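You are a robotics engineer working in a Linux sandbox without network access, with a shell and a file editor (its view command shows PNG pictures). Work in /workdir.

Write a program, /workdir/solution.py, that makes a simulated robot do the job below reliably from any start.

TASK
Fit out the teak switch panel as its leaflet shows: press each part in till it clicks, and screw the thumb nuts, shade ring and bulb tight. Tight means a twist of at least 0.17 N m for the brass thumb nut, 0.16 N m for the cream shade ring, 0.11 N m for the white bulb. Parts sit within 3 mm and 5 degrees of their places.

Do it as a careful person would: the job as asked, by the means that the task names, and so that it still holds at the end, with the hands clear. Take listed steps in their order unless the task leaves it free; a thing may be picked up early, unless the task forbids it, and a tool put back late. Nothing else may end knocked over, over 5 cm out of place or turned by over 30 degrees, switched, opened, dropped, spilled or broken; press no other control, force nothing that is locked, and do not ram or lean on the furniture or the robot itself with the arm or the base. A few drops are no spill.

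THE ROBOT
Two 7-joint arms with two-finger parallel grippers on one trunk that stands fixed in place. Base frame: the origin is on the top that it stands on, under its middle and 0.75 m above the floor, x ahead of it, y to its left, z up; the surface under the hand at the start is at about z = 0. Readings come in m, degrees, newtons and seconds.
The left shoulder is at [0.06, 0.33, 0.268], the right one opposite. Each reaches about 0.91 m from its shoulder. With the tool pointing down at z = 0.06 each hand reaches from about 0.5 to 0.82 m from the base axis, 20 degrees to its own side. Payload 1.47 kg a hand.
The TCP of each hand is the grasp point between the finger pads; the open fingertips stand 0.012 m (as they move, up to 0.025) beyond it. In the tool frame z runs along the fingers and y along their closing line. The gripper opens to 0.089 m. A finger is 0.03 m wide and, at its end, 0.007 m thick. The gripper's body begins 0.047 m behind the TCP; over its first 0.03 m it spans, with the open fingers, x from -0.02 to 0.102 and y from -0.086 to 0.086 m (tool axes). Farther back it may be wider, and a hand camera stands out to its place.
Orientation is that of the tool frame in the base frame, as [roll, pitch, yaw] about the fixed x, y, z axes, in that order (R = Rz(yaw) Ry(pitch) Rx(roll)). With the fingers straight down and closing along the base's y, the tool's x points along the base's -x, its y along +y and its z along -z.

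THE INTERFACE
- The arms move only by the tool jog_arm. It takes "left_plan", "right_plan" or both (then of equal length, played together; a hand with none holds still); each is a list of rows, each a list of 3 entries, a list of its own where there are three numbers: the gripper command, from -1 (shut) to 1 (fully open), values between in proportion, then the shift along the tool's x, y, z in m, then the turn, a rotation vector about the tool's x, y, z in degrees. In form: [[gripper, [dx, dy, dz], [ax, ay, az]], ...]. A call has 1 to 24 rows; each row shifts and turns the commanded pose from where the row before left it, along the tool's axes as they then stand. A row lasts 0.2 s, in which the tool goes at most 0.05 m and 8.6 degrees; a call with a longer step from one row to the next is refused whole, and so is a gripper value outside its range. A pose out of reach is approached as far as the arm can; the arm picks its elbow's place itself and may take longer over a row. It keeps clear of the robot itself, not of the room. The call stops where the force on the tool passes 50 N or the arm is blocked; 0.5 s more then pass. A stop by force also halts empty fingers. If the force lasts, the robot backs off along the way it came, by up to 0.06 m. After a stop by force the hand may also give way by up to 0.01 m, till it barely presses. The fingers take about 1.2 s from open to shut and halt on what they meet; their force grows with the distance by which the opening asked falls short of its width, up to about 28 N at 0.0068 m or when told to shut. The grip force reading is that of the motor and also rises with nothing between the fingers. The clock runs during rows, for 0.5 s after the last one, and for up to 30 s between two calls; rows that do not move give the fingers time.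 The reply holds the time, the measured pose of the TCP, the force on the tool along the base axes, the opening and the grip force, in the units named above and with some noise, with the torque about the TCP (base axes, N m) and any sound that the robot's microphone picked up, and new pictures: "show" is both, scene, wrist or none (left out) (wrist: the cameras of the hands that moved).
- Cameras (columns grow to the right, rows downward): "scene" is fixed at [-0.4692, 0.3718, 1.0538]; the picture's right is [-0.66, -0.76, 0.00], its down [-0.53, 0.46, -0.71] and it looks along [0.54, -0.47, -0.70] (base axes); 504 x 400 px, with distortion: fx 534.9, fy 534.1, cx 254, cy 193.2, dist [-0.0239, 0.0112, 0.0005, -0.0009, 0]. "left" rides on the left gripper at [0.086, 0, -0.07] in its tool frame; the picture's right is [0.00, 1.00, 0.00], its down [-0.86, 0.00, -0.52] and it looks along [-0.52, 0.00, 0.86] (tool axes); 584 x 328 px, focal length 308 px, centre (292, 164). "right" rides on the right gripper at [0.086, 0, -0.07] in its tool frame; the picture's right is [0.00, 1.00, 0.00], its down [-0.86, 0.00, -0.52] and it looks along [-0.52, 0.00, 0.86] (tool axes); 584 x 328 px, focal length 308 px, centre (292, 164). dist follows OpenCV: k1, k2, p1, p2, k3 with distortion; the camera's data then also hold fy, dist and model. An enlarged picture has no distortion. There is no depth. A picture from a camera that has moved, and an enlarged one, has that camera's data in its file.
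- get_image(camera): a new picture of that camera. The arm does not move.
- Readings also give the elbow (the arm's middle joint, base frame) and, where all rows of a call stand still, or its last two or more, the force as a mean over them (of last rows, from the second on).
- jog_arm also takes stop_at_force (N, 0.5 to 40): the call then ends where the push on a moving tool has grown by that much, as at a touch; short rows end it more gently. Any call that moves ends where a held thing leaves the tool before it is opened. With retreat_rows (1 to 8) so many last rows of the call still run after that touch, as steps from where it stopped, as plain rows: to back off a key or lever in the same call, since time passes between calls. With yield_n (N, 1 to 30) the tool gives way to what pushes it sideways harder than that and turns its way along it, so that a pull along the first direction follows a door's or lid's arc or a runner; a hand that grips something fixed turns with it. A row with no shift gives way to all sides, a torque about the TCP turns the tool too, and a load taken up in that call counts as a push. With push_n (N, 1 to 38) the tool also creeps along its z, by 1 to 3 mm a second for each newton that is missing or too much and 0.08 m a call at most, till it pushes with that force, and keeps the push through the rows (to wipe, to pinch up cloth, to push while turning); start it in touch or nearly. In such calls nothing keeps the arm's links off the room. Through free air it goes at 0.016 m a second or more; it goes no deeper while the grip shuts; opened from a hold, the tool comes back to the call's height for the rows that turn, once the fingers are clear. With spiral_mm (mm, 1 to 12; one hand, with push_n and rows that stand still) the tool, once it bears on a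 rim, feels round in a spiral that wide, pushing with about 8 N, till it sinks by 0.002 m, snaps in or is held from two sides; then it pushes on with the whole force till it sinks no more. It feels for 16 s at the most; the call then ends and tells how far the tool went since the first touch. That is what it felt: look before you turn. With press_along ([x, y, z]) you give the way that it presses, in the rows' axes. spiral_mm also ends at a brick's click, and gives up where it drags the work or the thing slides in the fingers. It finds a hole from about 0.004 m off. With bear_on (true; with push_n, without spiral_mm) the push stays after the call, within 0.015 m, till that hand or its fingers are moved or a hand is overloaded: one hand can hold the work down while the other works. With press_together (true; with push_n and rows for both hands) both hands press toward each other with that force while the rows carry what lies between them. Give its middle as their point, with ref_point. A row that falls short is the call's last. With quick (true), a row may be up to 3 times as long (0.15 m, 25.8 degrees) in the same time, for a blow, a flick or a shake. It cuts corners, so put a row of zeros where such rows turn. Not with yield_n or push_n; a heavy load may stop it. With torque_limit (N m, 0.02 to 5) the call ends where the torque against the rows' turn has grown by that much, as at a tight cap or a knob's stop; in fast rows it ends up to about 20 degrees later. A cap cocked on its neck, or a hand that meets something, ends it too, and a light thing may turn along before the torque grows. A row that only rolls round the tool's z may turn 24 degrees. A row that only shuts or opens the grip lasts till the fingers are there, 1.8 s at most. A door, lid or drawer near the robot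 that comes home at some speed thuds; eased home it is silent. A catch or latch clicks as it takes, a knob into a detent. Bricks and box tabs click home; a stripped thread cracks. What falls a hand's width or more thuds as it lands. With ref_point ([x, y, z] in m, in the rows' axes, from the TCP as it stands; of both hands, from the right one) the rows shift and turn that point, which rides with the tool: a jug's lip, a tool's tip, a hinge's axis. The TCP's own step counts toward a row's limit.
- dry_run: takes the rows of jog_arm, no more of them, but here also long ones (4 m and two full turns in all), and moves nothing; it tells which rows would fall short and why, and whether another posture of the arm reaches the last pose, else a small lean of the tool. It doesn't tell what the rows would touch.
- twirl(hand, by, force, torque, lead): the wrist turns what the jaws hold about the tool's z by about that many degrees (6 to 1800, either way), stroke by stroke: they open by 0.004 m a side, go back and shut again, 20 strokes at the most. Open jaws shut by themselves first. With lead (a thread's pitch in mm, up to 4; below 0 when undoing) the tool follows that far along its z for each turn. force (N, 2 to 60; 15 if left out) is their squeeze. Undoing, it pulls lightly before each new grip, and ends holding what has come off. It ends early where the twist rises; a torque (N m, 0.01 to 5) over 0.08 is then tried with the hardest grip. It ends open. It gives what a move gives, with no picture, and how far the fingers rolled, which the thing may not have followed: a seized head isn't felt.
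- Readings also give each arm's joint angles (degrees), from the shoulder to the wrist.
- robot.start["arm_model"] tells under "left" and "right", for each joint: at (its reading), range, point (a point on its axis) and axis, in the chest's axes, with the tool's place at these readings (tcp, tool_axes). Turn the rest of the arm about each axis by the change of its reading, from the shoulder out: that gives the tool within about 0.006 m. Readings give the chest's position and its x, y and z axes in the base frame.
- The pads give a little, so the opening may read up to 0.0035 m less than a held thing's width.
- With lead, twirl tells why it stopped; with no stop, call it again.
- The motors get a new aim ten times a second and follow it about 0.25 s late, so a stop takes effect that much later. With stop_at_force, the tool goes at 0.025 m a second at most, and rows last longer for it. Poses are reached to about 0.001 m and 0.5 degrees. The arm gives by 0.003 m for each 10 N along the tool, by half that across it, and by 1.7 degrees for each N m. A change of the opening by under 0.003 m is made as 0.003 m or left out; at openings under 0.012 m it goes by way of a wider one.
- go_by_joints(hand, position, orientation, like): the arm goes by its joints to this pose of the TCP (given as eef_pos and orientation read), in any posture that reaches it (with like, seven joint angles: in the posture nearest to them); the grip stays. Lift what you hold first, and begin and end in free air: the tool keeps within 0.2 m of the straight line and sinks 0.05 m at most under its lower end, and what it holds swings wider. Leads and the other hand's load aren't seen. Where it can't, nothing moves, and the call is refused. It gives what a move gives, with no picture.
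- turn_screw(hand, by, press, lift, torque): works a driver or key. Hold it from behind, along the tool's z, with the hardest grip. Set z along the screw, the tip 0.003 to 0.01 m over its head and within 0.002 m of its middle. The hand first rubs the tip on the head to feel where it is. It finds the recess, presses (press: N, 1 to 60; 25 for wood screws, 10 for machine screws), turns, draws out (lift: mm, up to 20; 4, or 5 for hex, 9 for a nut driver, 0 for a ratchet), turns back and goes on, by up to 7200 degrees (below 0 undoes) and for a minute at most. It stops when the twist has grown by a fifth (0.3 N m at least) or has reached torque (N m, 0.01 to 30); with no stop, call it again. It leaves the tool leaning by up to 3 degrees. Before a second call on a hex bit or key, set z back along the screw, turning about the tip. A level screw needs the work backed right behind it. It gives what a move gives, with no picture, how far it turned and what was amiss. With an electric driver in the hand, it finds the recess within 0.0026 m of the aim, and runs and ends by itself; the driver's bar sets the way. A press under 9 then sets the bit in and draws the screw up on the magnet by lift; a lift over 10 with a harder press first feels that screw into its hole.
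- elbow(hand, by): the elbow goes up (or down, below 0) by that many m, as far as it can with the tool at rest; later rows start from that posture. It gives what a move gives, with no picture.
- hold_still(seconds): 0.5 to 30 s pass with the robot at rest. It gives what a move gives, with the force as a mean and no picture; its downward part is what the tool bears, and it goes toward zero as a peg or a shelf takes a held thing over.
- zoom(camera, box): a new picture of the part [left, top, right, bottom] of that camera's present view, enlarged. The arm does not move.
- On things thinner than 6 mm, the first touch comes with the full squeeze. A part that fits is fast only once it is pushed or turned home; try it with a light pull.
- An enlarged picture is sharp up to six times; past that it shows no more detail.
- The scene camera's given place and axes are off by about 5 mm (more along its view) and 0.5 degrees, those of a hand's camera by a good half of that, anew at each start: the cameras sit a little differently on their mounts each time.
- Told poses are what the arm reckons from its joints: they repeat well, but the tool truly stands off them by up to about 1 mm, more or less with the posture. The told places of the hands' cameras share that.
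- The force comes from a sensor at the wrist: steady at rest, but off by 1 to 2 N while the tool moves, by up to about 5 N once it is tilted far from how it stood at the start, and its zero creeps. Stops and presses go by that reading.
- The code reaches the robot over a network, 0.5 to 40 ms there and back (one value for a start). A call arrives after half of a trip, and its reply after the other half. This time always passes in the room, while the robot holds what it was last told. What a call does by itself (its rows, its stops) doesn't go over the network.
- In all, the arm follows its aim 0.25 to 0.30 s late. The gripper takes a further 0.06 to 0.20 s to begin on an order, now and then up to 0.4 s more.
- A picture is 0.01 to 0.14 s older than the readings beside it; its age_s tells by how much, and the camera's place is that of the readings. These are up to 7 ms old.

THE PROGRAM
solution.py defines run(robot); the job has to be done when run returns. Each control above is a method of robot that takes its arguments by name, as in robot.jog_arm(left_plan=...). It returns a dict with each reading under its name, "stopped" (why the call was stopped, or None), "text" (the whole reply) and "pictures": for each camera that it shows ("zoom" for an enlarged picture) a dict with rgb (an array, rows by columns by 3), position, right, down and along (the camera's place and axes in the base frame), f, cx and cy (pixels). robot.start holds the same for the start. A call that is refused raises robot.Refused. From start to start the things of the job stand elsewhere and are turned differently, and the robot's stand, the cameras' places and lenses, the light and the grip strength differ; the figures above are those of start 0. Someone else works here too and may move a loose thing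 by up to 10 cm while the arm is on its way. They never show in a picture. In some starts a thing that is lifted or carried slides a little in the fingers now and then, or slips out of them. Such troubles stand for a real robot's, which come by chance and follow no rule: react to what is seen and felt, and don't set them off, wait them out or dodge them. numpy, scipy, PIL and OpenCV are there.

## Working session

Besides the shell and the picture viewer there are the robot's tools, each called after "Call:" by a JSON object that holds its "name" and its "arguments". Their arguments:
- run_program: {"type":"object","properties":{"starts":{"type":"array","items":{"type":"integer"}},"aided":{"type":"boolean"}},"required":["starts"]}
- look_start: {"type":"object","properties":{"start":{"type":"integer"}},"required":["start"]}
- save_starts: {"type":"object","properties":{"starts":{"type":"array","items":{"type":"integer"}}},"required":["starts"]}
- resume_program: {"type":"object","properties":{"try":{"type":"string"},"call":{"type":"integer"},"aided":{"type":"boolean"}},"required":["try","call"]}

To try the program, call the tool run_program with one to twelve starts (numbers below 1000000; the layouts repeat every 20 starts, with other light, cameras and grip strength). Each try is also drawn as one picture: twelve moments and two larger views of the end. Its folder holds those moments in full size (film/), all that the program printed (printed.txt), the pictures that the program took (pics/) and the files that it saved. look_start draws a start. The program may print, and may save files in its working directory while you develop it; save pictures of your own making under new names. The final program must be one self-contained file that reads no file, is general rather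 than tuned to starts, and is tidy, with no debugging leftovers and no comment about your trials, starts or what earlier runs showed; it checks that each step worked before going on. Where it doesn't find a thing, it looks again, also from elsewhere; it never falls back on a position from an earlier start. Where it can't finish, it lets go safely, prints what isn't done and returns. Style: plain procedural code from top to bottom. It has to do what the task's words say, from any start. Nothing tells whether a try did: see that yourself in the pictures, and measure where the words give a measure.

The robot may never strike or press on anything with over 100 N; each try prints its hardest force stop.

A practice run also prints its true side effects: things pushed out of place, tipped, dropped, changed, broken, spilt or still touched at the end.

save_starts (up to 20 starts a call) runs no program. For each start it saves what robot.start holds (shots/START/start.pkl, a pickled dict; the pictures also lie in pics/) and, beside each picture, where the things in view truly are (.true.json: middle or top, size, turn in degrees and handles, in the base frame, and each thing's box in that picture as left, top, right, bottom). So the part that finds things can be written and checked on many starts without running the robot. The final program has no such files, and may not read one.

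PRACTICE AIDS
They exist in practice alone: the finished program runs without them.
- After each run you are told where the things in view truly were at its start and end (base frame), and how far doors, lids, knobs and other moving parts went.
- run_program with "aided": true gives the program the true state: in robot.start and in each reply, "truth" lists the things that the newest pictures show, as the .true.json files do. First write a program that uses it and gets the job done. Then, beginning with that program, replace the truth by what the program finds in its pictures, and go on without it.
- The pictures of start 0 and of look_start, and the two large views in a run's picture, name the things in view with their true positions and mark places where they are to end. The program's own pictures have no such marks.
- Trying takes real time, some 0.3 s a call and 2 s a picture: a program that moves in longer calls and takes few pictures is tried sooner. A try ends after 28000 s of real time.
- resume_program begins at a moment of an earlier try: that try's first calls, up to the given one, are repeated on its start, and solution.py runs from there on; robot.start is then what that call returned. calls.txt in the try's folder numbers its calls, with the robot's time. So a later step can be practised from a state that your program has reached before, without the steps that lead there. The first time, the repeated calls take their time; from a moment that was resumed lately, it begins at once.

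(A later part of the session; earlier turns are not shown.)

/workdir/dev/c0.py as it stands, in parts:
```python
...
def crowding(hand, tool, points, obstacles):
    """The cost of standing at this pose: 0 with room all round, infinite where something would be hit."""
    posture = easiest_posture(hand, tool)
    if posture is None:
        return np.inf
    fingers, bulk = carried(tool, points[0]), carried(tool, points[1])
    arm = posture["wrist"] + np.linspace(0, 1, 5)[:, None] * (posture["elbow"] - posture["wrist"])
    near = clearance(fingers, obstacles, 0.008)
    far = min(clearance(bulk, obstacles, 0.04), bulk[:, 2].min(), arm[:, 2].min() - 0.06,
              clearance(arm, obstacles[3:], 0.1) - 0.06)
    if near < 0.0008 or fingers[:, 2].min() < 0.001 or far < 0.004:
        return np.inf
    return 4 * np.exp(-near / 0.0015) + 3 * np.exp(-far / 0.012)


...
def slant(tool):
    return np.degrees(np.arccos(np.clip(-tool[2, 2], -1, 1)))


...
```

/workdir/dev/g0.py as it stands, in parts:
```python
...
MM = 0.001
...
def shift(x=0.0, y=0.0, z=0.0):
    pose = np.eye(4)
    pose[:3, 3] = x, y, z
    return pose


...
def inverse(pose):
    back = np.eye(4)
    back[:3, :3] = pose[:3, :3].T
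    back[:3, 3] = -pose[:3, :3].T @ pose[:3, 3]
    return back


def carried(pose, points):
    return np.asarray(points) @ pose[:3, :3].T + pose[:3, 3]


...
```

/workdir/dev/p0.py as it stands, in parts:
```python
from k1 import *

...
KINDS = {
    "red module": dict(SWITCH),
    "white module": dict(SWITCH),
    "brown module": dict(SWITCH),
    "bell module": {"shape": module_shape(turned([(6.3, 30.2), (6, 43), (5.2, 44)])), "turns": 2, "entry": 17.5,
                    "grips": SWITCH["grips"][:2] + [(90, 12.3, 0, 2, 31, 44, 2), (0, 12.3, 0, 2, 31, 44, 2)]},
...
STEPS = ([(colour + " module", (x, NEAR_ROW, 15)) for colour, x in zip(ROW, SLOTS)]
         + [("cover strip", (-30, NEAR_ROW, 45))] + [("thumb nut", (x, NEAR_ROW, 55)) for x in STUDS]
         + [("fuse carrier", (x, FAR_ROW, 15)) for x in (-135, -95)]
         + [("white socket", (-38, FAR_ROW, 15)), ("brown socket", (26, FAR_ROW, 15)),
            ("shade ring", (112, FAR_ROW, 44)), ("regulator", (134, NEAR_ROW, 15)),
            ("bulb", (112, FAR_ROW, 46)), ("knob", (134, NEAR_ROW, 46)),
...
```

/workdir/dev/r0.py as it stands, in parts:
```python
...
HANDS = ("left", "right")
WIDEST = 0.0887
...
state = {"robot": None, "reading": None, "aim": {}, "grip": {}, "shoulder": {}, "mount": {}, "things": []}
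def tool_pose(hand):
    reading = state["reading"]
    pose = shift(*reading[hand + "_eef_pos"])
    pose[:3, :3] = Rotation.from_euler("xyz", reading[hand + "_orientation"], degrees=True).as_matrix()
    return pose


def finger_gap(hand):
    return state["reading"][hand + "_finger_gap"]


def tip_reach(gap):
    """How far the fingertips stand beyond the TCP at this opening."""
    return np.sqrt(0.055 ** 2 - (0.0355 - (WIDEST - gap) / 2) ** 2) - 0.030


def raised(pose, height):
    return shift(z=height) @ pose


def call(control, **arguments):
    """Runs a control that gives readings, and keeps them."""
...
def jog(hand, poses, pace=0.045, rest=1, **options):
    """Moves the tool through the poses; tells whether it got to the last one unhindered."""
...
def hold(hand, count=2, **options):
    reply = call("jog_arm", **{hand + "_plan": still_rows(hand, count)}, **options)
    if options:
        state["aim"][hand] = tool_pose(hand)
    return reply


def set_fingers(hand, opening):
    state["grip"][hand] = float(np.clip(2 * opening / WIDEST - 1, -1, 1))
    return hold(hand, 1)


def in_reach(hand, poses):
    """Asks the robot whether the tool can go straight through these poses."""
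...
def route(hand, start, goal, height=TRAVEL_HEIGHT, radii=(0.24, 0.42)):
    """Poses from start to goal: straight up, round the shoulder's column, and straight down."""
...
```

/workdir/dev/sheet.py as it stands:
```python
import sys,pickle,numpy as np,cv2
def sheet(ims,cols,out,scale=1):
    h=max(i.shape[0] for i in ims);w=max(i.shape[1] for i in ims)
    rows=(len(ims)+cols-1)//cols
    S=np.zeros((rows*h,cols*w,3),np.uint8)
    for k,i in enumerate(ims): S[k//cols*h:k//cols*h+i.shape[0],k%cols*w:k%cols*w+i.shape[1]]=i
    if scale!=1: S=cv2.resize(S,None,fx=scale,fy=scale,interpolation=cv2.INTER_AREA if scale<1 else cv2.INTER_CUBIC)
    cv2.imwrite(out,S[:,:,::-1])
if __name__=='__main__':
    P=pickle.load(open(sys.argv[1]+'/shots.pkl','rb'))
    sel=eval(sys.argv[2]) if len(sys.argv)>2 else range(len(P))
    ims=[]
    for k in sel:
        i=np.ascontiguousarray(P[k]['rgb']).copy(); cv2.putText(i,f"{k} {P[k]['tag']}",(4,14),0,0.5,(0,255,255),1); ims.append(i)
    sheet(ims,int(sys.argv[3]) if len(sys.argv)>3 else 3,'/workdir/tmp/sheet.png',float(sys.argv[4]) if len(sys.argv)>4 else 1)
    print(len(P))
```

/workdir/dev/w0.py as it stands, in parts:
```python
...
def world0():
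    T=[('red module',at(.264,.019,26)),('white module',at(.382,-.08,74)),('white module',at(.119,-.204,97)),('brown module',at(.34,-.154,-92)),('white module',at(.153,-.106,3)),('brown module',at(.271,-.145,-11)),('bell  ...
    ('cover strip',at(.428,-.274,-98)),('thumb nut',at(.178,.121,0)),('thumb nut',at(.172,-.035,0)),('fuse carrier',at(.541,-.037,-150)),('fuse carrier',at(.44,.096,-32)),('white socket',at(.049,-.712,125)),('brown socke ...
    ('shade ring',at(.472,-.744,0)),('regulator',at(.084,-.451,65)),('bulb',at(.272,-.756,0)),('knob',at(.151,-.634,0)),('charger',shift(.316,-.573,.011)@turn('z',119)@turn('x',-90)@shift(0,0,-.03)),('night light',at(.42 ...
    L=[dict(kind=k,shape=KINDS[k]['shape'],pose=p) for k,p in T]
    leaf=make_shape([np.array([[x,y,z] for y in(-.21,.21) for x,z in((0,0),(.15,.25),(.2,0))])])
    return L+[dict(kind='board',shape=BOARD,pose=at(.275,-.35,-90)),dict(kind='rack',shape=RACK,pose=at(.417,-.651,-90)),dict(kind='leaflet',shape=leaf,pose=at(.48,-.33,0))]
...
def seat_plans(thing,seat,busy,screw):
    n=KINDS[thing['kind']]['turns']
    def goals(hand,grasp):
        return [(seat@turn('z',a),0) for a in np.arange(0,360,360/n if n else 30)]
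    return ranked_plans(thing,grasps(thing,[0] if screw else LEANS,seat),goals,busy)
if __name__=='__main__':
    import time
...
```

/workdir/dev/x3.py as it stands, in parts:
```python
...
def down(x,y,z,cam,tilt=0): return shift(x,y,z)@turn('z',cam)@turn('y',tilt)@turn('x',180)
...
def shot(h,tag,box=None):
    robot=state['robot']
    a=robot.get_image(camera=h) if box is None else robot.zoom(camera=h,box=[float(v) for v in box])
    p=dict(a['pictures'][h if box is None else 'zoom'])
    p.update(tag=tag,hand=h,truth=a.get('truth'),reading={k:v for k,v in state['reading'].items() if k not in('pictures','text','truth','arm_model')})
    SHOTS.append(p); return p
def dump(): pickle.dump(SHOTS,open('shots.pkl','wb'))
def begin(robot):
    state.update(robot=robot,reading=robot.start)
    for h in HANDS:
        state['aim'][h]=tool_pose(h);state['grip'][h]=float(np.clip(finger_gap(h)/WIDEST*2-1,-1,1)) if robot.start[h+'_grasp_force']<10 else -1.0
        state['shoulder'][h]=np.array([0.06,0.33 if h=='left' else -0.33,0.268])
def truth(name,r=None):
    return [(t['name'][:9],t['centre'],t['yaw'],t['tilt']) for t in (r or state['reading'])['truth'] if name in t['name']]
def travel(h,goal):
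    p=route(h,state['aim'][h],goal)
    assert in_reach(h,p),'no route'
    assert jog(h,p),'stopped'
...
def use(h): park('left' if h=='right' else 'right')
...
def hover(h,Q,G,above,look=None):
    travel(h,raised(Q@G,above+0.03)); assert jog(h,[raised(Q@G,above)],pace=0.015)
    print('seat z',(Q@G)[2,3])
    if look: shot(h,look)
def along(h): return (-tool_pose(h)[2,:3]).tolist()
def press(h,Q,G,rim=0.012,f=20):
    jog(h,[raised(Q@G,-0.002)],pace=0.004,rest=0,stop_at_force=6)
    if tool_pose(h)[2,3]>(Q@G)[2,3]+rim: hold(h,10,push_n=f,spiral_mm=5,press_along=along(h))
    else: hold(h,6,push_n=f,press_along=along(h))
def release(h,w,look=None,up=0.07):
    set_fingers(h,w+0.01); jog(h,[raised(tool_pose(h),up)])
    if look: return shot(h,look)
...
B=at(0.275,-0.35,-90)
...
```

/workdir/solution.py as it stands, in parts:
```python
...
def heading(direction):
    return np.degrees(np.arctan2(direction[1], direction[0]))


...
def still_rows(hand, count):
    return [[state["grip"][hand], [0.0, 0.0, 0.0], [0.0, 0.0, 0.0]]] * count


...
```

```bash
cd /workdir && python3 - <<'E'
s=open('dev/c0.py').read()
s=s.replace('''    if near < 0.0008 or''','''    shaft = carried(tool, [[0, 0, -0.12], [0, 0, -0.18], [0, 0, -0.25]])
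    other = state["shoulder"][HANDS[hand == "left"]]
    far = min(far, np.linalg.norm((shaft - other) * [1, 1, 0.5], axis=1).min() - 0.178)
    if near < 0.0008 or''')
open('dev/c0.py','w').write(s)
s=open('dev/w0.py').read()
open('dev/w1.py','w').write(s[:s.index("if __name__")])
E
sed -i 's/^from k1 import/from c0 import/' dev/x3.py
cat > dev/mk.sh <<'E'
#!/bin/bash
cd /workdir/dev
cat g0.py r0.py k1.py p0.py c0.py x3.py $@ | grep -v '^from [a-z][0-9] import' > ../solution.py
E
cat > dev/x4.py <<'E'
NAME={'red module':'red ind','white module':'white sw','brown module':'brown sw','bell module':'bell','cover strip':'strip','thumb nut':'brass thumb','fuse carrier':'fuse','white socket':'white so','brown socket':'brown so','shade ring':'shade','regulator':'regulator mod','bulb':'bulb','knob':'knob','charger':'charger','night light':'night'}
BUSY=['right']
def choose(th,seat,screw):
    for n,pl in enumerate(seat_plans(th,seat,BUSY[0],screw)):
        h=pl['hand']; use(h); BUSY[0]=h
        a=pl['pick']; b=pl['goal']@pl['hold']
        if in_reach(h,route(h,state['aim'][h],a@shift(z=-0.11))+[a]+route(h,a,b)):
            print('PLAN',n,h,round(pl['cost'],1),pl['width'],pl['opening'],'slant',round(slant(a)),round(slant(b))); return pl
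        assert n<30
def fetch(th,seat,screw=False):
    for k in range(3):
        pl=choose(th,seat,screw); h=pl['hand']; T=pl['pick']
        state['grip'][h]=float(2*pl['opening']/WIDEST-1)
        travel(h,T@shift(z=-0.11))
        c=carried(th['pose'],th['shape']['middle'])
        L=[np.array(t['centre'])-c for t in shot(h,'look '+th['kind'])['truth'] if NAME[th['kind']] in t['name']]
        d=min(L,key=lambda d:np.hypot(*d[:2])) if L else np.zeros(3)
        if np.hypot(*d[:2])<0.002: break
        print('MOVED',d); th['pose']=shift(d[0],d[1],0)@th['pose']
    assert jog(h,[T@shift(z=-0.03)],rest=0)
    assert jog(h,[T],stop_at_force=5),'touched'
    set_fingers(h,0)
    assert abs(finger_gap(h)-pl['width'])<0.005,'empty'
    pl['hold']=inverse(th['pose'])@tool_pose(h) if 0 else pl['hold']
    return pl
def setup(robot,first):
    begin(robot)
    W=state['things']=world0()
    for th,(k,p) in zip(W[:first],STEPS): th['pose']=B@shift(*np.array(p)*MM)
    return W
def foot(pl): return (tool_pose(pl['hand'])@inverse(pl['hold']))[2,3]/MM
def do_press(th,p,f=20,up=0.07):
    seat=B@shift(*np.array(p)*MM); e=KINDS[th['kind']]['entry']*MM
    pl=fetch(th,seat); h=pl['hand']
    hover(h,pl['goal'],pl['hold'],e+0.006,'over '+th['kind'])
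    press(h,pl['goal'],pl['hold'],rim=e-0.004,f=f); print('FOOT',foot(pl))
    s=release(h,pl['width'],'after '+th['kind'],up); print(truth(NAME[th['kind']],s),truth('board',s)); th['pose']=seat
E
cat > dev/e9.py <<'E'
def run(robot):
    W=setup(robot,0)
    try:
        for n in range(7):
            print('=====',n,STEPS[n]); do_press(W[n],STEPS[n][1])
        print('===== strip'); do_press(W[7],STEPS[7][1],f=10)
    finally: dump()
E
dev/mk.sh w1.py x4.py e9.py
```

```text
(no output)
```

Call:
{"name": "run_program", "arguments": {"starts": [0], "aided": true}}

```text
start 0: the program ran to its end; ended at 233 s after 141 calls; force stops 0; side effects: none; picture: runs/014_start0/film.png
truly, at the start (base frame, m): teak board middle [0.275, -0.35, 0.034], turned -90.0 degrees; cream cover strip middle [0.428, -0.274, 0.005], turned -98.0 degrees; red indicator module middle [0.264, 0.019, 0.022], turned 26.0 degrees; white switch module middle [0.382, -0.08, 0.022], turned 74.0 degrees; white switch module middle [0.119, -0.204, 0.022], turned 97.0 degrees; brown switch module middle [0.34, -0.154, 0.022], turned -92.0 degrees; white switch module middle [0.153, -0.106, 0.022], turned 3.0 degrees; brown switch module middle [0.271, -0.145, 0.022], turned -11.0 degrees; black bell push module middle [0.356, 0.083, 0.022], turned 132.0 degrees; brass thumb nut middle [0.178, 0.121, 0.009], turned -68.0 degrees; brass thumb nut middle [0.172, -0.035, 0.009], turned 59.0 degrees; porcelain fuse carrier middle [0.541, -0.037, 0.022], turned -150.0 degrees; porcelain fuse carrier middle [0.44, 0.096, 0.022], turned -32.0 degrees; white socket module middle [0.049, -0.712, 0.015], turned 125.0 degrees; brown socket module middle [0.227, -0.652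, 0.015], turned 60.0 degrees; black charger middle [0.316, -0.573, 0.011], turned 119.0 degrees
truly, at the end (base frame, m): teak board middle [0.272, -0.356, 0.034], turned -94.0 degrees; cream cover strip middle [0.229, -0.324, 0.054], turned 87.0 degrees; red indicator module middle [0.235, -0.237, 0.037], turned 86.0 degrees; white switch module middle [0.233, -0.266, 0.037], turned 86.0 degrees; white switch module middle [0.231, -0.295, 0.037], turned 86.0 degrees; brown switch module middle [0.229, -0.323, 0.037], turned 86.0 degrees; white switch module middle [0.228, -0.352, 0.037], turned -94.0 degrees; brown switch module middle [0.226, -0.381, 0.043], turned -94.0 degrees; black bell push module middle [0.224, -0.41, 0.043], turned -94.0 degrees; brass thumb nut middle [0.178, 0.121, 0.009], turned -68.0 degrees; brass thumb nut middle [0.172, -0.035, 0.009], turned 59.0 degrees; porcelain fuse carrier middle [0.541, -0.037, 0.022], turned -150.0 degrees; porcelain fuse carrier middle [0.44, 0.096, 0.022], turned -32.0 degrees; white socket module middle [0.049, -0.712, 0.015], turned 125.0 degrees; brown socket module middle [0.227, -0.652, 0.015], turned 60.0 degrees; black charger middle [0.316, -0.573, 0.011], turned 119.0 degrees
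90.3 F -0.5 -0.2 0.8 T 0.05 0.00 -0.02 g 0.0461 27.5 q -9 -40 -37 176 -14 50 64 {'push_n': 20, 'spiral_mm': 5, 'press_along': [0.2, 0.0, 0.98]} STOP ['the right tool went since the first touch: [0.0003, -0.001, -0.005]', 'stopped in row 10 (right hand): it sank and bears again, or is held from two sides; the commanded pose is now the measured one']
FOOT 21.682119456326134
  t190 jog r 230.8 -406.5 67.7 | 179.0 15.7 -90.3 F 0.0 -0.5 -0.2 T 0.08 0.01 0.00 g 0.056 0.1 q -9 -40 -37 176 -14 50 64   
  t191 jog r 230.9 -406.5 137.4 | 179.1 15.7 -90.3 F -0.2 -0.3 -0.4 T 0.06 -0.02 -0.01 g 0.056 0.1 q -11 -53 -29 169 -10 69 67   
[('black bel', [0.23, -0.407, 0.043], -90.0, 3)] [('teak boar', [0.274, -0.349, 0.034], -90.0, 0)]
===== strip
PLAN 0 right 4.5 0.054 0.07 slant 12 12
  t197 jog r 418.5 -346.3 134.5 | 179.9 12.1 -97.9 F -0.2 -0.6 -0.2 T 0.08 -0.03 -0.01 g 0.07 0.0 q 10 -14 -18 148 11 46 82   
  t198 jog r 420.6 -330.1 56.6 | 179.8 12.1 -97.9 F 0.2 -0.6 -0.2 T 0.08 0.02 0.00 g 0.07 0.1 q 13 -1 -17 151 23 31 74   
  t200 jog r 421.0 -323.2 27.0 | 179.9 12.1 -97.9 F -0.1 -0.3 -0.4 T 0.04 -0.01 0.00 g 0.07 0.1 q 14 5 -15 151 32 26 68 {'stop_at_force': 5}  
  t202 jog r 421.0 -323.3 27.1 | 180.0 12.0 -97.8 F -0.8 -0.6 0.6 T -0.14 -0.02 -0.04 g 0.054 26.9 q 14 5 -16 151 32 26 68   
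  t207 jog r 262.2 -274.2 190.2 | 178.0 8.6 58.3 F -0.2 -0.2 -1.4 T 0.06 -0.04 0.00 g 0.054 26.9 q 43 -52 -18 161 -20 78 -20   
  t209 jog r 229.7 -271.0 131.5 | 180.0 12.0 89.9 F 0.0 -0.2 -1.3 T 0.07 0.01 0.00 g 0.054 27.0 q 50 -58 -20 173 -27 73 -40   
  t210 jog r 229.9 -270.4 101.5 | 180.0 12.0 89.8 F 0.1 -0.2 -1.4 T 0.06 0.02 0.00 g 0.054 27.7 q 50 -53 -23 176 -30 66 -38   
seat z 0.07243996958615186
  t211 jog r 230.5 -269.7 94.0 | 179.9 11.8 89.9 F 0.1 2.8 -1.4 T 0.15 -0.04 0.06 g 0.054 27.4 q 49 -52 -23 177 -31 64 -38 {'stop_at_force': 6} STOP 
  t230 jog r 232.6 -273.3 73.8 | -179.7 13.9 86.5 F -0.1 2.6 4.1 T 0.13 -0.03 0.07 g 0.054 27.5 q 47 -43 -23 177 -32 57 -34 {'push_n': 10, 'spiral_mm': 5, 'press_along': [0.2, -0.0, 0.98]}  ['the right tool went since the first touch: [0.0026, -0.0039, -0.0054]']
FOOT 48.01868873318431
  t232 jog r 232.6 -273.2 73.8 | -179.7 13.9 86.5 F 0.0 -0.3 -0.4 T 0.02 0.01 0.00 g 0.0644 0.1 q 47 -43 -23 177 -32 57 -34   
  t233 jog r 231.0 -274.7 141.5 | -179.4 14.2 86.6 F 0.3 -0.3 -0.2 T 0.03 0.04 -0.01 g 0.0644 0.1 q 49 -55 -18 170 -25 76 -38   
[('cream cov', [0.229, -0.324, 0.054], 87.0, 1)] [('teak boar', [0.272, -0.356, 0.034], -94.0, 0)]
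```

```bash
cd /workdir && grep -E "=====|PLAN|FOOT|MOVED|dry|push_n|^\[|stop_at_force': 6" runs/014_start0/printed.txt | sed 's/stopped in row 10 (.*hand): //; s/the commanded pose is now the measured one//' | cut -c1-330 | head -60; grep -n "" runs/014_start0/calls.txt | sed -n '88,141p' | awk '{printf "%s %s %s; ", $1,$2,$4}'
```

```text
===== 0 ('red module', (-117, -45, 15))
PLAN 0 right 2.5 0.046 0.062 slant 12 12
  t28 jog r 230.2 -234.3 71.5 | -179.8 12.1 89.7 F -0.5 0.4 -3.0 T 0.01 0.06 0.00 g 0.0461 27.1 q 18 -39 28 176 10 48 -59 {'stop_at_force': 6} STOP 
  t30 jog r 230.7 -234.2 61.9 | -179.9 12.2 90.0 F -6.8 -9.2 23.7 T -0.15 0.22 0.04 g 0.0461 27.4 q 17 -36 29 176 10 45 -58 {'push_n': 20, 'press_along': [0.21, 0.0, 0.98]}  ['heard: snap']
FOOT 15.753421407476313
[('red indic', [0.23, -0.233, 0.037], 90.0, 0)] [('teak boar', [0.275, -0.35, 0.034], -90.0, 0)]
===== 1 ('white module', (-88, -45, 15))
   dry left hand would fall short: row 9, 10 (row 9: the arm would meet the other arm; short by 0.018 m and 1.0 degrees; another posture of the arm reaches the last pose)
   dry left hand would fall short: row 10, 11 (row 10: the arm would meet the other arm; short by 0.042 m and 16.0 degrees; another posture of the arm reaches the last pose)
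PLAN 2 right 2.9 0.046 0.062 slant 12 12
  t58 jog r 229.9 -264.1 74.0 | -179.9 12.1 89.9 F 0.5 -0.4 0.5 T -0.06 -0.01 0.00 g 0.0461 27.4 q 13 -46 27 179 12 51 -66 {'stop_at_force': 6} STOP 
  t60 jog r 230.5 -263.6 60.7 | -179.9 12.4 89.9 F -3.5 -10.2 20.7 T -0.15 0.06 0.02 g 0.0461 27.1 q 14 -42 27 180 10 46 -64 {'push_n': 20, 'press_along': [0.21, 0.0, 0.98]}  ['heard: snap']
FOOT 14.550120906656215
[('white swi', [0.23, -0.262, 0.037], 90.0, 0), ('white swi', [0.119, -0.204, 0.022], 97.0, 0), ('white swi', [0.153, -0.106, 0.022], 3.0, 0)] [('teak boar', [0.275, -0.35, 0.034], -90.0, 0)]
===== 2 ('white module', (-59, -45, 15))
PLAN 0 right 3.6 0.046 0.062 slant 22 22
  t78 jog r 229.7 -291.0 79.0 | -179.8 22.1 90.2 F 0.3 -0.2 -0.6 T -0.01 0.02 0.00 g 0.0461 26.8 q 28 -40 8 177 -16 56 -47 {'stop_at_force': 6} STOP 
  t82 jog r 230.2 -291.1 63.7 | -179.7 22.6 90.1 F 0.3 0.1 0.7 T -0.05 -0.01 0.00 g 0.0461 26.8 q 26 -35 9 178 -17 51 -44 {'push_n': 20, 'spiral_mm': 5, 'press_along': [0.38, 0.0, 0.93]} STOP ['the right tool went since the first touch: [0.0007, -0.0004, -0.0122]', 'heard: snap', 'it sank and bears again, or is held from two sid
FOOT 16.24715422954853
[('white swi', [0.23, -0.262, 0.037], 90.0, 0), ('white swi', [0.23, -0.291, 0.037], 90.0, 0), ('white swi', [0.153, -0.106, 0.022], 3.0, 0)] [('teak boar', [0.275, -0.35, 0.034], -90.0, 0)]
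===== 3 ('brown module', (-30, -45, 15))
PLAN 0 right 4.4 0.046 0.062 slant 22 22
  t106 jog r 230.3 -319.2 72.8 | 179.8 -21.9 -90.0 F 0.0 0.3 -2.3 T 0.05 0.00 0.02 g 0.0461 27.6 q 13 -46 20 181 -7 53 120 {'stop_at_force': 6} STOP 
  t108 jog r 230.8 -318.6 62.9 | 179.8 -22.2 -89.9 F -7.8 -5.6 20.8 T -0.17 0.20 -0.01 g 0.0461 27.7 q 12 -42 22 181 -7 50 122 {'push_n': 20, 'press_along': [-0.37, -0.0, 0.93]}  ['heard: snap']
FOOT 15.43984176431997
[('brown swi', [0.23, -0.32, 0.037], 90.0, 0), ('brown swi', [0.271, -0.145, 0.022], -11.0, 0)] [('teak boar', [0.275, -0.35, 0.034], -90.0, 0)]
===== 4 ('white module', (-1, -45, 15))
PLAN 0 right 3.7 0.046 0.062 slant 22 22
  t129 jog r 230.6 -349.7 73.8 | -179.9 21.8 -89.9 F 0.1 -0.9 -2.4 T 0.04 -0.03 -0.01 g 0.0461 27.4 q -6 -48 -35 180 -8 53 67 {'stop_at_force': 6} STOP 
  t131 jog r 230.9 -350.1 63.1 | 179.8 22.1 -90.0 F -4.4 5.0 20.3 T 0.24 0.24 0.02 g 0.0461 27.8 q -4 -44 -36 180 -7 50 65 {'push_n': 20, 'press_along': [0.37, 0.0, 0.93]}  ['heard: snap']
FOOT 15.638452856802875
[('white swi', [0.23, -0.262, 0.037], 90.0, 0), ('white swi', [0.23, -0.291, 0.037], 90.0, 0), ('white swi', [0.23, -0.349, 0.037], -90.0, 0)] [('teak boar', [0.275, -0.35, 0.034], -90.0, 0)]
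===== 5 ('brown module', (28, -45, 15))
PLAN 0 right 4.3 0.023 0.03 slant 12 12
  t151 jog r 230.1 -377.1 85.8 | 179.7 12.1 -89.8 F -0.2 -0.7 -2.9 T -0.02 -0.03 0.00 g 0.0229 27.7 q -8 -53 -29 180 -14 57 73 {'stop_at_force': 6} STOP 
  t152 jog r 231.3 -378.7 80.4 | 179.6 12.2 -89.9 F -6.4 4.8 19.5 T 0.18 0.24 0.05 g 0.0229 28.2 q -8 -51 -29 180 -14 54 73 {'push_n': 20, 'press_along': [0.21, -0.01, 0.98]}  
FOOT 19.507731112246955
[('brown swi', [0.23, -0.32, 0.037], 90.0, 0), ('brown swi', [0.23, -0.379, 0.042], -90.0, 3)] [('teak boar', [0.275, -0.35, 0.034], -90.0, 0)]
===== 6 ('bell module', (57, -45, 15))
PLAN 0 right 2.7 0.046 0.062 slant 12 12
  t180 jog r 229.8 -405.7 76.7 | -179.8 11.8 -90.0 F -0.2 -0.3 -0.4 T 0.09 -0.04 0.00 g 0.0461 27.2 q -11 -47 -33 178 -17 52 68 {'stop_at_force': 6} STOP 
  t189 jog r 230.8 -406.5 67.8 | 179.1 15.7 -90.3 F -0.5 -0.2 0.8 T 0.05 0.00 -0.02 g 0.0461 27.5 q -9 -40 -37 176 -14 50 64 {'push_n': 20, 'spiral_mm': 5, 'press_along': [0.2, 0.0, 0.98]} STOP ['the right tool went since the first touch: [0.0003, -0.001, -0.005]', 'it sank and bears again, or is held from two sides; ']
FOOT 21.682119456326134
[('black bel', [0.23, -0.407, 0.043], -90.0, 3)] [('teak boar', [0.274, -0.349, 0.034], -90.0, 0)]
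===== strip
PLAN 0 right 4.5 0.054 0.07 slant 12 12
  t211 jog r 230.5 -269.7 94.0 | 179.9 11.8 89.9 F 0.1 2.8 -1.4 T 0.15 -0.04 0.06 g 0.054 27.4 q 49 -52 -23 177 -31 64 -38 {'stop_at_force': 6} STOP 
  t230 jog r 232.6 -273.3 73.8 | -179.7 13.9 86.5 F -0.1 2.6 4.1 T 0.13 -0.03 0.07 g 0.054 27.5 q 47 -43 -23 177 -32 57 -34 {'push_n': 10, 'spiral_mm': 5, 'press_along': [0.2, -0.0, 0.98]}  ['the right tool went since the first touch: [0.0026, -0.0039, -0.0054]']
FOOT 48.01868873318431
[('cream cov', [0.229, -0.324, 0.054], 87.0, 1)] [('teak boar', [0.272, -0.356, 0.034], -94.0, 0)]
88:88 132.4 jog_arm; 89:89 133.6 jog_arm; 90:90 133.6 get_image; 91:91 136.5 dry_run; 92:92 136.5 dry_run; 93:93 139.9 jog_arm; 94:94 139.9 get_image; 95:95 140.8 jog_arm; 96:96 142.8 jog_arm; 97:97 144.1 jog_arm; 98:98 144.1 dry_run; 99:99 147.8 jog_arm; 100:100 149.0 jog_arm; 101:101 149.0 get_image; 102:102 150.6 jog_arm; 103:103 152.4 jog_arm; 104:104 154.3 jog_arm; 105:105 155.5 jog_arm; 106:106 155.5 get_image; 107:107 157.0 dry_run; 108:108 157.0 dry_run; 109:109 162.4 jog_arm; 110:110 164.3 jog_arm; 111:111 164.3 get_image; 112:112 165.2 jog_arm; 113:113 167.3 jog_arm; 114:114 169.2 jog_arm; 115:115 169.2 dry_run; 116:116 174.7 jog_arm; 117:117 177.2 jog_arm; 118:118 178.6 jog_arm; 119:119 178.6 get_image; 120:120 179.9 jog_arm; 121:121 188.7 jog_arm; 122:122 189.6 jog_arm; 123:123 190.8 jog_arm; 124:124 190.8 get_image; 125:125 194.3 dry_run; 126:126 194.3 dry_run; 127:127 196.9 jog_arm; 128:128 196.9 get_image; 129:129 197.8 jog_arm; 130:130 199.8 jog_arm; 131:131 201.6 jog_arm; 132:132 201.6 dry_run; 133:133 207.0 jog_arm; 134:134 208.9 jog_arm; 135:135 210.0 jog_arm; 136:136 210.1 get_image; 137:137 211.4 jog_arm; 138:138 230.2 jog_arm; 139:139 231.8 jog_arm; 140:140 232.9 jog_arm;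 141:141 233.0 get_image; 
```

```bash
cd /workdir && cat >> dev/x4.py <<'E'
def top_press(h,seat,top,cam,tilt=0,f=30):
    use(h); state['grip'][h]=-1.0
    T=down(seat[0,3],seat[1,3],seat[2,3]+top*MM,cam,tilt)@shift(z=-tip_reach(0))
    travel(h,raised(T,0.02))
    jog(h,[raised(T,-0.002)],pace=0.004,rest=0,stop_at_force=5)
    hold(h,8,push_n=f,press_along=along(h)); print('above seat',(tool_pose(h)[2,3]-T[2,3])/MM)
    jog(h,[raised(tool_pose(h),0.03)])
def press(h,Q,G,rim=0.012,f=28):
    jog(h,[raised(Q@G,-0.002)],pace=0.004,rest=0,stop_at_force=6)
    hold(h,6,push_n=min(f,12),press_along=along(h))
    if tool_pose(h)[2,3]>(Q@G)[2,3]+rim: hold(h,10,push_n=f,spiral_mm=3,press_along=along(h))
    elif f>12: hold(h,6,push_n=f,press_along=along(h))
def do_screw(th,p,lead,torque,n=8,by=360,force=15):
    seat=B@shift(*np.array(p)*MM); e=KINDS[th['kind']]['entry']*MM
    pl=fetch(th,seat,True); h=pl['hand']
    hover(h,pl['goal'],pl['hold'],e+0.006,'over '+th['kind'])
    jog(h,[pl['goal']@pl['hold']],pace=0.004,rest=0,stop_at_force=4); print('FOOT',foot(pl))
    hold(h,6,push_n=6); print('FOOT',foot(pl)); shot(h,'on')
    for k in range(n):
        r=call('twirl',hand=h,by=by,force=force,torque=torque,lead=lead); print('FOOT',foot(pl),truth(NAME[th['kind']],shot(h,'twirled')))
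        if r['stopped']: break
    jog(h,[raised(tool_pose(h),0.07)]); s=shot(h,'after');print(truth(NAME[th['kind']],s),truth('board',s)); th['pose']=seat
E
sed -i 's/l\[:230\]/l[:330]/' dev/x3.py
cat > dev/e10.py <<'E'
def run(robot):
    global B
    W=setup(robot,7)
    try:
        top_press('right',W[6]['pose'],44,0); top_press('right',W[5]['pose'],44,0)
        print(truth('module',shot('right','pressed')))
        print('===== strip'); do_press(W[7],STEPS[7][1],f=10)
        print('===== nut'); do_screw(W[8],STEPS[8][1],1.0,0.2)
    finally: dump()
E
dev/mk.sh w1.py x4.py e10.py
```

```text
(no output)
```

Call:
{"name": "resume_program", "arguments": {"try": "014_start0", "call": 123, "aided": true}}

```text
start 0: the program ran to its end; ended at 437 s after 59 calls; force stops 0; side effects: none; picture: runs/015_start0/film.png
truly, at the start (base frame, m): teak board middle [0.275, -0.35, 0.034], turned -90.0 degrees; cream cover strip middle [0.428, -0.274, 0.005], turned -98.0 degrees; red indicator module middle [0.264, 0.019, 0.022], turned 26.0 degrees; white switch module middle [0.382, -0.08, 0.022], turned 74.0 degrees; white switch module middle [0.119, -0.204, 0.022], turned 97.0 degrees; brown switch module middle [0.34, -0.154, 0.022], turned -92.0 degrees; white switch module middle [0.153, -0.106, 0.022], turned 3.0 degrees; brown switch module middle [0.271, -0.145, 0.022], turned -11.0 degrees; black bell push module middle [0.356, 0.083, 0.022], turned 132.0 degrees; brass thumb nut middle [0.178, 0.121, 0.009], turned -68.0 degrees; brass thumb nut middle [0.172, -0.035, 0.009], turned 59.0 degrees; porcelain fuse carrier middle [0.541, -0.037, 0.022], turned -150.0 degrees; porcelain fuse carrier middle [0.44, 0.096,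 0.022], turned -32.0 degrees; white socket module middle [0.049, -0.712, 0.015], turned 125.0 degrees; brown socket module middle [0.227, -0.652, 0.015], turned 60.0 degrees; black charger middle [0.316, -0.573, 0.011], turned 119.0 degrees
truly, at the end (base frame, m): teak board middle [0.274, -0.348, 0.034], turned -90.0 degrees; cream cover strip middle [0.229, -0.318, 0.051], turned 90.0 degrees; red indicator module middle [0.23, -0.231, 0.037], turned 90.0 degrees; white switch module middle [0.229, -0.26, 0.037], turned 90.0 degrees; white switch module middle [0.229, -0.289, 0.037], turned 90.0 degrees; brown switch module middle [0.23, -0.318, 0.037], turned 90.0 degrees; white switch module middle [0.23, -0.347, 0.037], turned -90.0 degrees; brown switch module middle [0.23, -0.376, 0.037], turned -90.0 degrees; black bell push module middle [0.23, -0.405, 0.037], turned -90.0 degrees; brass thumb nut middle [0.229, -0.205, 0.065], turned -86.0 degrees; brass thumb nut middle [0.172, -0.035, 0.009], turned 59.0 degrees; porcelain fuse carrier middle [0.541, -0.037, 0.022], turned -150.0 degrees; porcelain fuse carrier middle [0.44, 0.096, 0.022], turned -32.0 degrees; white socket module middle [0.049, -0.712, 0.015], turned 125.0 degrees; brown socket module middle [0.227, -0.652, 0.015], turned 60.0 degrees; green night light middle [0.423, -0.494, 0.031], turned 33.0 degrees
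0', 'strokes: 3']
FOOT 60.63239192205116 [('brass thu', [0.23, -0.205, 0.07], -68.0, 0), ('brass thu', [0.172, -0.035, 0.009], 59.0, 0)]
  t305 twi r 229.4 -204.7 92.8 | 180.0 -0.5 -90.2 F -0.1 -0.5 -0.7 T 0.05 -0.02 0.00 g 0.0344 0.1 q 15 -49 29 176 27 52 108 {'by': 360, 'force': 15, 'torque': 0.2, 'lead': 1.0}  ['fingers rolled: 360.0', 'strokes: 3']
FOOT 59.13316110789395 [('brass thu', [0.229, -0.205, 0.069], -68.0, 0), ('brass thu', [0.172, -0.035, 0.009], 59.0, 0)]
  t333 twi r 230.1 -204.4 91.8 | 179.7 -0.4 -90.3 F -0.2 -0.3 0.0 T 0.02 -0.02 0.00 g 0.0344 0.1 q 12 -49 32 176 30 53 106 {'by': 360, 'force': 15, 'torque': 0.2, 'lead': 1.0}  ['fingers rolled: 360.0', 'strokes: 3']
FOOT 58.13316110039611 [('brass thu', [0.23, -0.205, 0.068], -68.0, 0), ('brass thu', [0.172, -0.035, 0.009], 59.0, 0)]
  t360 twi r 230.5 -204.4 90.4 | 179.4 -0.3 -90.6 F 0.2 -0.2 -0.3 T 0.02 0.03 -0.01 g 0.0344 0.1 q 11 -49 34 176 31 53 105 {'by': 360, 'force': 15, 'torque': 0.2, 'lead': 1.0}  ['fingers rolled: 360.0', 'strokes: 3']
FOOT 56.73418666241083 [('brass thu', [0.23, -0.205, 0.067], -68.0, 0), ('brass thu', [0.172, -0.035, 0.009], 59.0, 0)]
  t388 twi r 230.0 -204.3 88.9 | 179.5 0.0 -90.5 F 0.3 0.0 -0.4 T -0.01 0.04 0.00 g 0.0344 0.2 q 11 -49 34 176 33 53 104 {'by': 360, 'force': 15, 'torque': 0.2, 'lead': 1.0}  ['fingers rolled: 360.0', 'strokes: 3']
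FOOT 55.233161107893956 [('brass thu', [0.229, -0.205, 0.066], -68.0, 0), ('brass thu', [0.172, -0.035, 0.009], 59.0, 0)]
  t416 twi r 229.6 -204.4 87.8 | 179.5 0.1 -90.6 F 0.1 0.0 0.0 T -0.02 0.03 -0.01 g 0.0344 0.1 q 10 -49 35 176 33 53 104 {'by': 360, 'force': 15, 'torque': 0.2, 'lead': 1.0}  ['fingers rolled: 360.0', 'strokes: 3']
FOOT 54.13321238540891 [('brass thu', [0.229, -0.205, 0.065], -68.0, 0), ('brass thu', [0.172, -0.035, 0.009], 59.0, 0)]
  t436 twi r 229.9 -204.6 87.3 | -179.6 -0.1 71.9 F 0.3 -0.4 -0.2 T 0.05 0.06 0.00 g 0.0344 0.0 q 37 -44 -1 178 -0 46 -36 {'by': 360, 'force': 15, 'torque': 0.2, 'lead': 1.0} STOP ['fingers rolled: 10.0', 'strokes: 2', 'stopped: the twist at the wrist rose to the torque asked for']
FOOT 53.63275087559026 [('brass thu', [0.229, -0.205, 0.065], -86.0, 0), ('brass thu', [0.172, -0.035, 0.009], 59.0, 0)]
  t437 jog r 230.1 -204.6 157.5 | -179.6 -0.2 71.9 F 0.1 -0.1 -0.3 T 0.00 0.03 -0.01 g 0.0 22.5 q 37 -54 -1 170 -0 64 -36   
[('brass thu', [0.229, -0.205, 0.065], -86.0, 0), ('brass thu', [0.172, -0.035, 0.009], 59.0, 0)] [('teak boar', [0.274, -0.348, 0.034], -90.0, 0)]
```

```bash
cd /workdir && head -42 runs/015_start0/printed.txt | cut -c1-290; python3 dev/sheet.py runs/015_start0 '[0,2,3,5,6,-1]' 3 1
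```

```text
  t194 jog r 229.7 -407.1 102.7 | -179.8 0.1 0.1 F -0.4 -0.4 -0.4 T 0.04 -0.06 0.00 g 0.0 20.2 q 8 -68 -43 178 -42 70 6   
  t196 jog r 229.6 -407.1 90.1 | -179.8 0.0 0.0 F -0.4 -0.1 0.6 T 0.04 0.00 0.01 g 0.0 20.1 q 7 -66 -45 179 -44 67 6 {'stop_at_force': 5} STOP 
  t198 jog r 230.2 -407.4 83.5 | -179.5 0.2 -0.2 F -11.7 6.0 28.2 T 0.24 0.28 0.01 g 0.0 21.7 q 7 -64 -46 179 -46 65 6 {'push_n': 30, 'press_along': [0.0, 0.0, 1.0]}  ['heard: snap']
above seat 0.21669225259021707
  t199 jog r 229.5 -406.5 104.1 | -179.9 0.0 -0.1 F -0.1 -0.5 -0.2 T 0.06 -0.02 0.00 g 0.0 20.0 q 7 -69 -42 178 -41 70 6   
  t201 jog r 230.2 -378.6 103.8 | -180.0 0.1 0.3 F -0.2 -0.2 -0.2 T 0.01 -0.03 0.00 g 0.0 20.4 q 10 -69 -36 180 -36 70 10   
  t203 jog r 230.0 -378.9 89.1 | 179.9 0.2 0.3 F -0.7 -0.3 0.8 T 0.03 0.01 0.00 g 0.0 20.3 q 10 -67 -40 181 -40 67 11 {'stop_at_force': 5} STOP 
  t205 jog r 230.5 -377.9 83.4 | -179.7 0.3 0.1 F -12.4 4.6 28.3 T 0.17 0.26 -0.01 g 0.0 22.3 q 13 -67 -44 181 -44 67 13 {'push_n': 30, 'press_along': [0.0, -0.0, 1.0]}  ['heard: snap']
above seat 0.11669225259021421
  t206 jog r 229.7 -377.5 104.4 | 179.9 0.0 0.2 F -0.2 -0.4 -0.2 T 0.05 -0.02 0.00 g 0.0 19.8 q 14 -72 -40 179 -40 73 13   
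[('red indic', [0.23, -0.232, 0.037], 90.0, 0), ('white swi', [0.23, -0.261, 0.037], 90.0, 0), ('white swi', [0.23, -0.29, 0.037], 90.0, 0), ('brown swi', [0.23, -0.319, 0.037], 90.0, 0), ('white swi', [0.23, -0.348, 0.037], -90.0, 0), ('brown swi', [0.23, -0.377, 0.037], -90.0, 0), ('blac
===== strip
PLAN 0 right 4.5 0.054 0.07 slant 12 12
  t213 jog r 418.1 -346.7 134.1 | 179.8 12.1 -98.2 F 0.1 -0.5 -0.1 T 0.07 0.01 0.00 g 0.0697 0.1 q 22 -15 -30 148 6 45 86   
  t214 jog r 419.7 -330.6 56.3 | 179.7 12.1 -98.2 F -0.6 -0.2 -0.7 T 0.04 -0.07 -0.03 g 0.0697 0.0 q 27 -1 -31 151 23 31 74   
  t216 jog r 421.0 -324.7 26.5 | 179.8 12.1 -98.1 F -0.2 -0.3 -0.2 T 0.04 -0.03 0.00 g 0.0697 0.1 q 27 6 -28 151 34 27 66 {'stop_at_force': 5}  
  t218 jog r 421.0 -324.8 26.6 | 179.9 12.0 -98.1 F -0.7 -0.5 1.1 T 0.19 -0.07 0.05 g 0.054 27.6 q 27 6 -28 151 34 27 66   
  t224 jog r 262.8 -275.5 189.4 | 178.2 8.5 58.2 F -0.1 -0.4 -1.2 T 0.08 -0.03 0.00 g 0.054 27.3 q 54 -55 -27 160 -27 81 -13   
  t226 jog r 230.3 -271.1 131.8 | -179.6 11.9 89.9 F 0.2 0.0 -1.4 T 0.04 0.02 0.00 g 0.054 27.2 q 60 -60 -30 172 -34 78 -33   
  t227 jog r 230.6 -270.6 101.8 | -179.6 11.8 89.8 F 0.0 0.0 -1.2 T 0.05 -0.01 0.01 g 0.054 27.4 q 59 -56 -34 175 -39 71 -32   
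seat z 0.07243996958615186
  t228 jog r 230.4 -270.7 94.7 | -179.6 12.0 89.8 F -0.7 -1.1 2.2 T 0.30 -0.07 0.03 g 0.054 27.3 q 59 -55 -34 175 -40 69 -31 {'stop_at_force': 6} STOP 
  t230 jog r 231.6 -270.5 94.6 | -179.6 12.0 89.9 F -2.3 0.4 8.2 T -0.03 0.03 0.01 g 0.054 27.2 q 59 -54 -34 175 -40 69 -31 {'push_n': 10, 'press_along': [0.21, 0.01, 0.98]}  
  t234 jog r 229.9 -267.3 72.7 | 179.5 11.7 90.1 F -0.4 -0.4 0.9 T 0.10 0.03 0.04 g 0.054 27.3 q 58 -50 -36 178 -43 62 -30 {'push_n': 10, 'spiral_mm': 3, 'press_along': [0.21, 0.01, 0.98]} STOP ['the right tool went since the first touch: [-0.0015, 0.0033, -0.0219]', 'stopped in row 10 (ri
FOOT 45.00231175361895
  t235 jog r 229.9 -267.3 72.6 | 179.5 11.7 90.1 F 0.0 -0.2 -0.2 T 0.00 0.00 0.00 g 0.0644 0.1 q 58 -50 -36 178 -43 62 -30   
  t236 jog r 229.7 -266.9 142.6 | 179.4 11.7 90.1 F 0.1 -0.1 -0.2 T -0.01 0.02 -0.01 g 0.0644 0.1 q 60 -62 -28 171 -33 80 -32   
[('cream cov', [0.23, -0.319, 0.051], 90.0, 0)] [('teak boar', [0.275, -0.349, 0.034], -90.0, 0)]
===== nut
PLAN 0 right 1.3 0.0237 0.0397 slant 0 0
  t246 jog r 178.3 121.3 142.8 | 179.9 0.2 89.8 F 0.1 -0.1 -0.3 T 0.01 0.02 0.00 g 0.0392 0.1 q 88 6 -13 125 2 50 -16   
  t247 jog r 179.3 121.5 63.7 | 179.9 0.2 89.8 F -0.4 -0.4 -0.1 T 0.05 -0.05 0.00 g 0.0392 0.0 q 91 15 -16 129 6 37 -19   
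  t249 jog r 179.7 120.7 33.1 | 179.9 0.2 89.8 F -0.1 -0.4 -0.2 T 0.05 -0.01 0.00 g 0.0392 0.1 q 90 19 -14 129 8 33 -21 {'stop_at_force': 5}  
  t251 jog r 178.9 121.1 33.3 | 179.9 0.2 89.8 F -0.1 -0.2 -0.4 T 0.02 0.02 0.00 g 0.022 28.0 q 90 19 -14 129 8 33 -20   
  t255 jog r 230.2 -206.9 137.5 | 179.8 0.2 89.7 F -0.1 -0.2 -0.8 T 0.02 0.00 0.00 g 0.022 27.9 q 63 -58 -29 171 -27 66 -32   
  t256 jog r 229.9 -206.9 107.7 | 179.8 0.2 89.7 F -0.4 -0.3 -0.8 T 0.03 -0.05 0.00 g 0.022 27.9 q 62 -54 -33 175 -31 59 -31   
seat z 0.08866812087098393
  t257 jog r 230.2 -206.7 95.5 | 179.8 0.2 89.8 F -0.4 -0.5 0.4 T 0.08 0.00 0.01 g 0.022 28.0 q 62 -52 -34 176 -32 55 -31 {'stop_at_force': 4} STOP 
FOOT 61.83228936319423
  t259 jog r 230.3 -206.6 95.5 | 179.9 0.2 89.7 F -2.9 -2.2 5.9 T 0.07 0.05 0.01 g 0.022 28.1 q 62 -51 -34 176 -32 55 -31 {'push_n': 6}  
FOOT 61.83213552588508
  t278 twi r 229.7 -204.9 94.3 | -179.7 -0.1 -90.4 F -0.1 -0.2 -0.3 T 0.02 -0.01 0.00 g 0.0344 0.1 q 22 -48 21 177 20 50 114 {'by': 360, 'force': 15, 'torque': 0.2, 'lead': 1.0}  ['fingers rolled: 360.0', 'strokes: 3']
15
```

View /workdir/tmp/sheet.png

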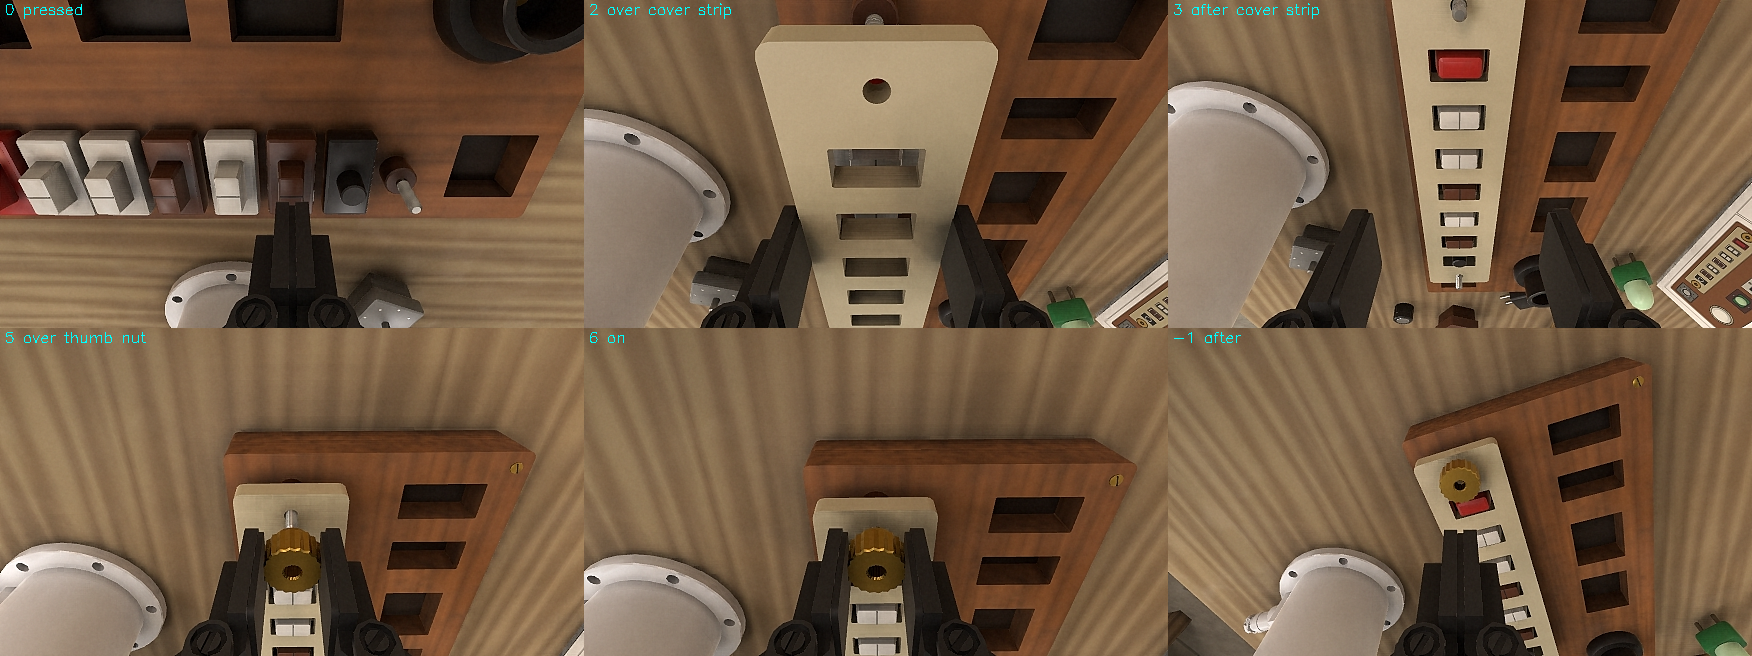

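```bash
cd /workdir && ls -l --time-style=full-iso runs/01[45]_start0/{printed.txt,solution.py} | cut -c30-; tail -5 runs/015_start0/calls.txt
python3 - <<'E'
s=open('dev/x4.py').read()
s=s.replace("        if r['stopped']: break\n","        state['grip'][h]=2*finger_gap(h)/WIDEST-1; state['aim'][h]=tool_pose(h)\n        if r['stopped']: break\n    if after: after(h)\n").replace("by=360,force=15)","by=1800,force=15,after=None)")
s+='''
def curve(h,n,step):
    set_fingers(h,0); y0=heading(tool_pose(h)[:3,0]); out=[]
    for k in range(n):
        r=state['reading']=state['robot'].jog_arm(**{h+'_plan':[[-1,[0,0,0],[0,0,step]]]+still_rows(h,2)})
        out.append(f"{(y0-heading(tool_pose(h)[:3,0])+180)%360-180:.0f}:{r[h+'_wrist_torque'][2]:.2f}"+('!'+r['text'].split('heard')[1][:20] if 'heard' in r['text'] else ''))
        if 'heard' in r['text']: break
    print('CURVE',' '.join(out)); state['aim'][h]=tool_pose(h)
    set_fingers(h,finger_gap(h)+0.012)
'''
open('dev/x4.py','w').write(s)
E
cat > dev/e11.py <<'E'
def run(robot):
    W=setup(robot,9); h='right'
    curve(h,8,-1.5); print(truth('brass th',shot(h,'a')))
    call('twirl',hand=h,by=90,force=15,torque=0.2,lead=1.0); print(truth('brass th',shot(h,'a')))
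    curve(h,40,2.5); s=shot(h,'a'); print(truth('brass th',s),truth('board',s))
E
dev/mk.sh w1.py x4.py e11.py
```

```text
1 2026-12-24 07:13:29.455437293 +0000 runs/014_start0/printed.txt
8 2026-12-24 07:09:30.813364825 +0000 runs/014_start0/solution.py
6 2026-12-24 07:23:10.735411188 +0000 runs/015_start0/printed.txt
8 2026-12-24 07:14:51.374533010 +0000 runs/015_start0/solution.py
178 415.9 s get_image
179 436.3 s twirl
180 436.3 s get_image
181 437.4 s jog_arm
182 437.4 s get_image
```

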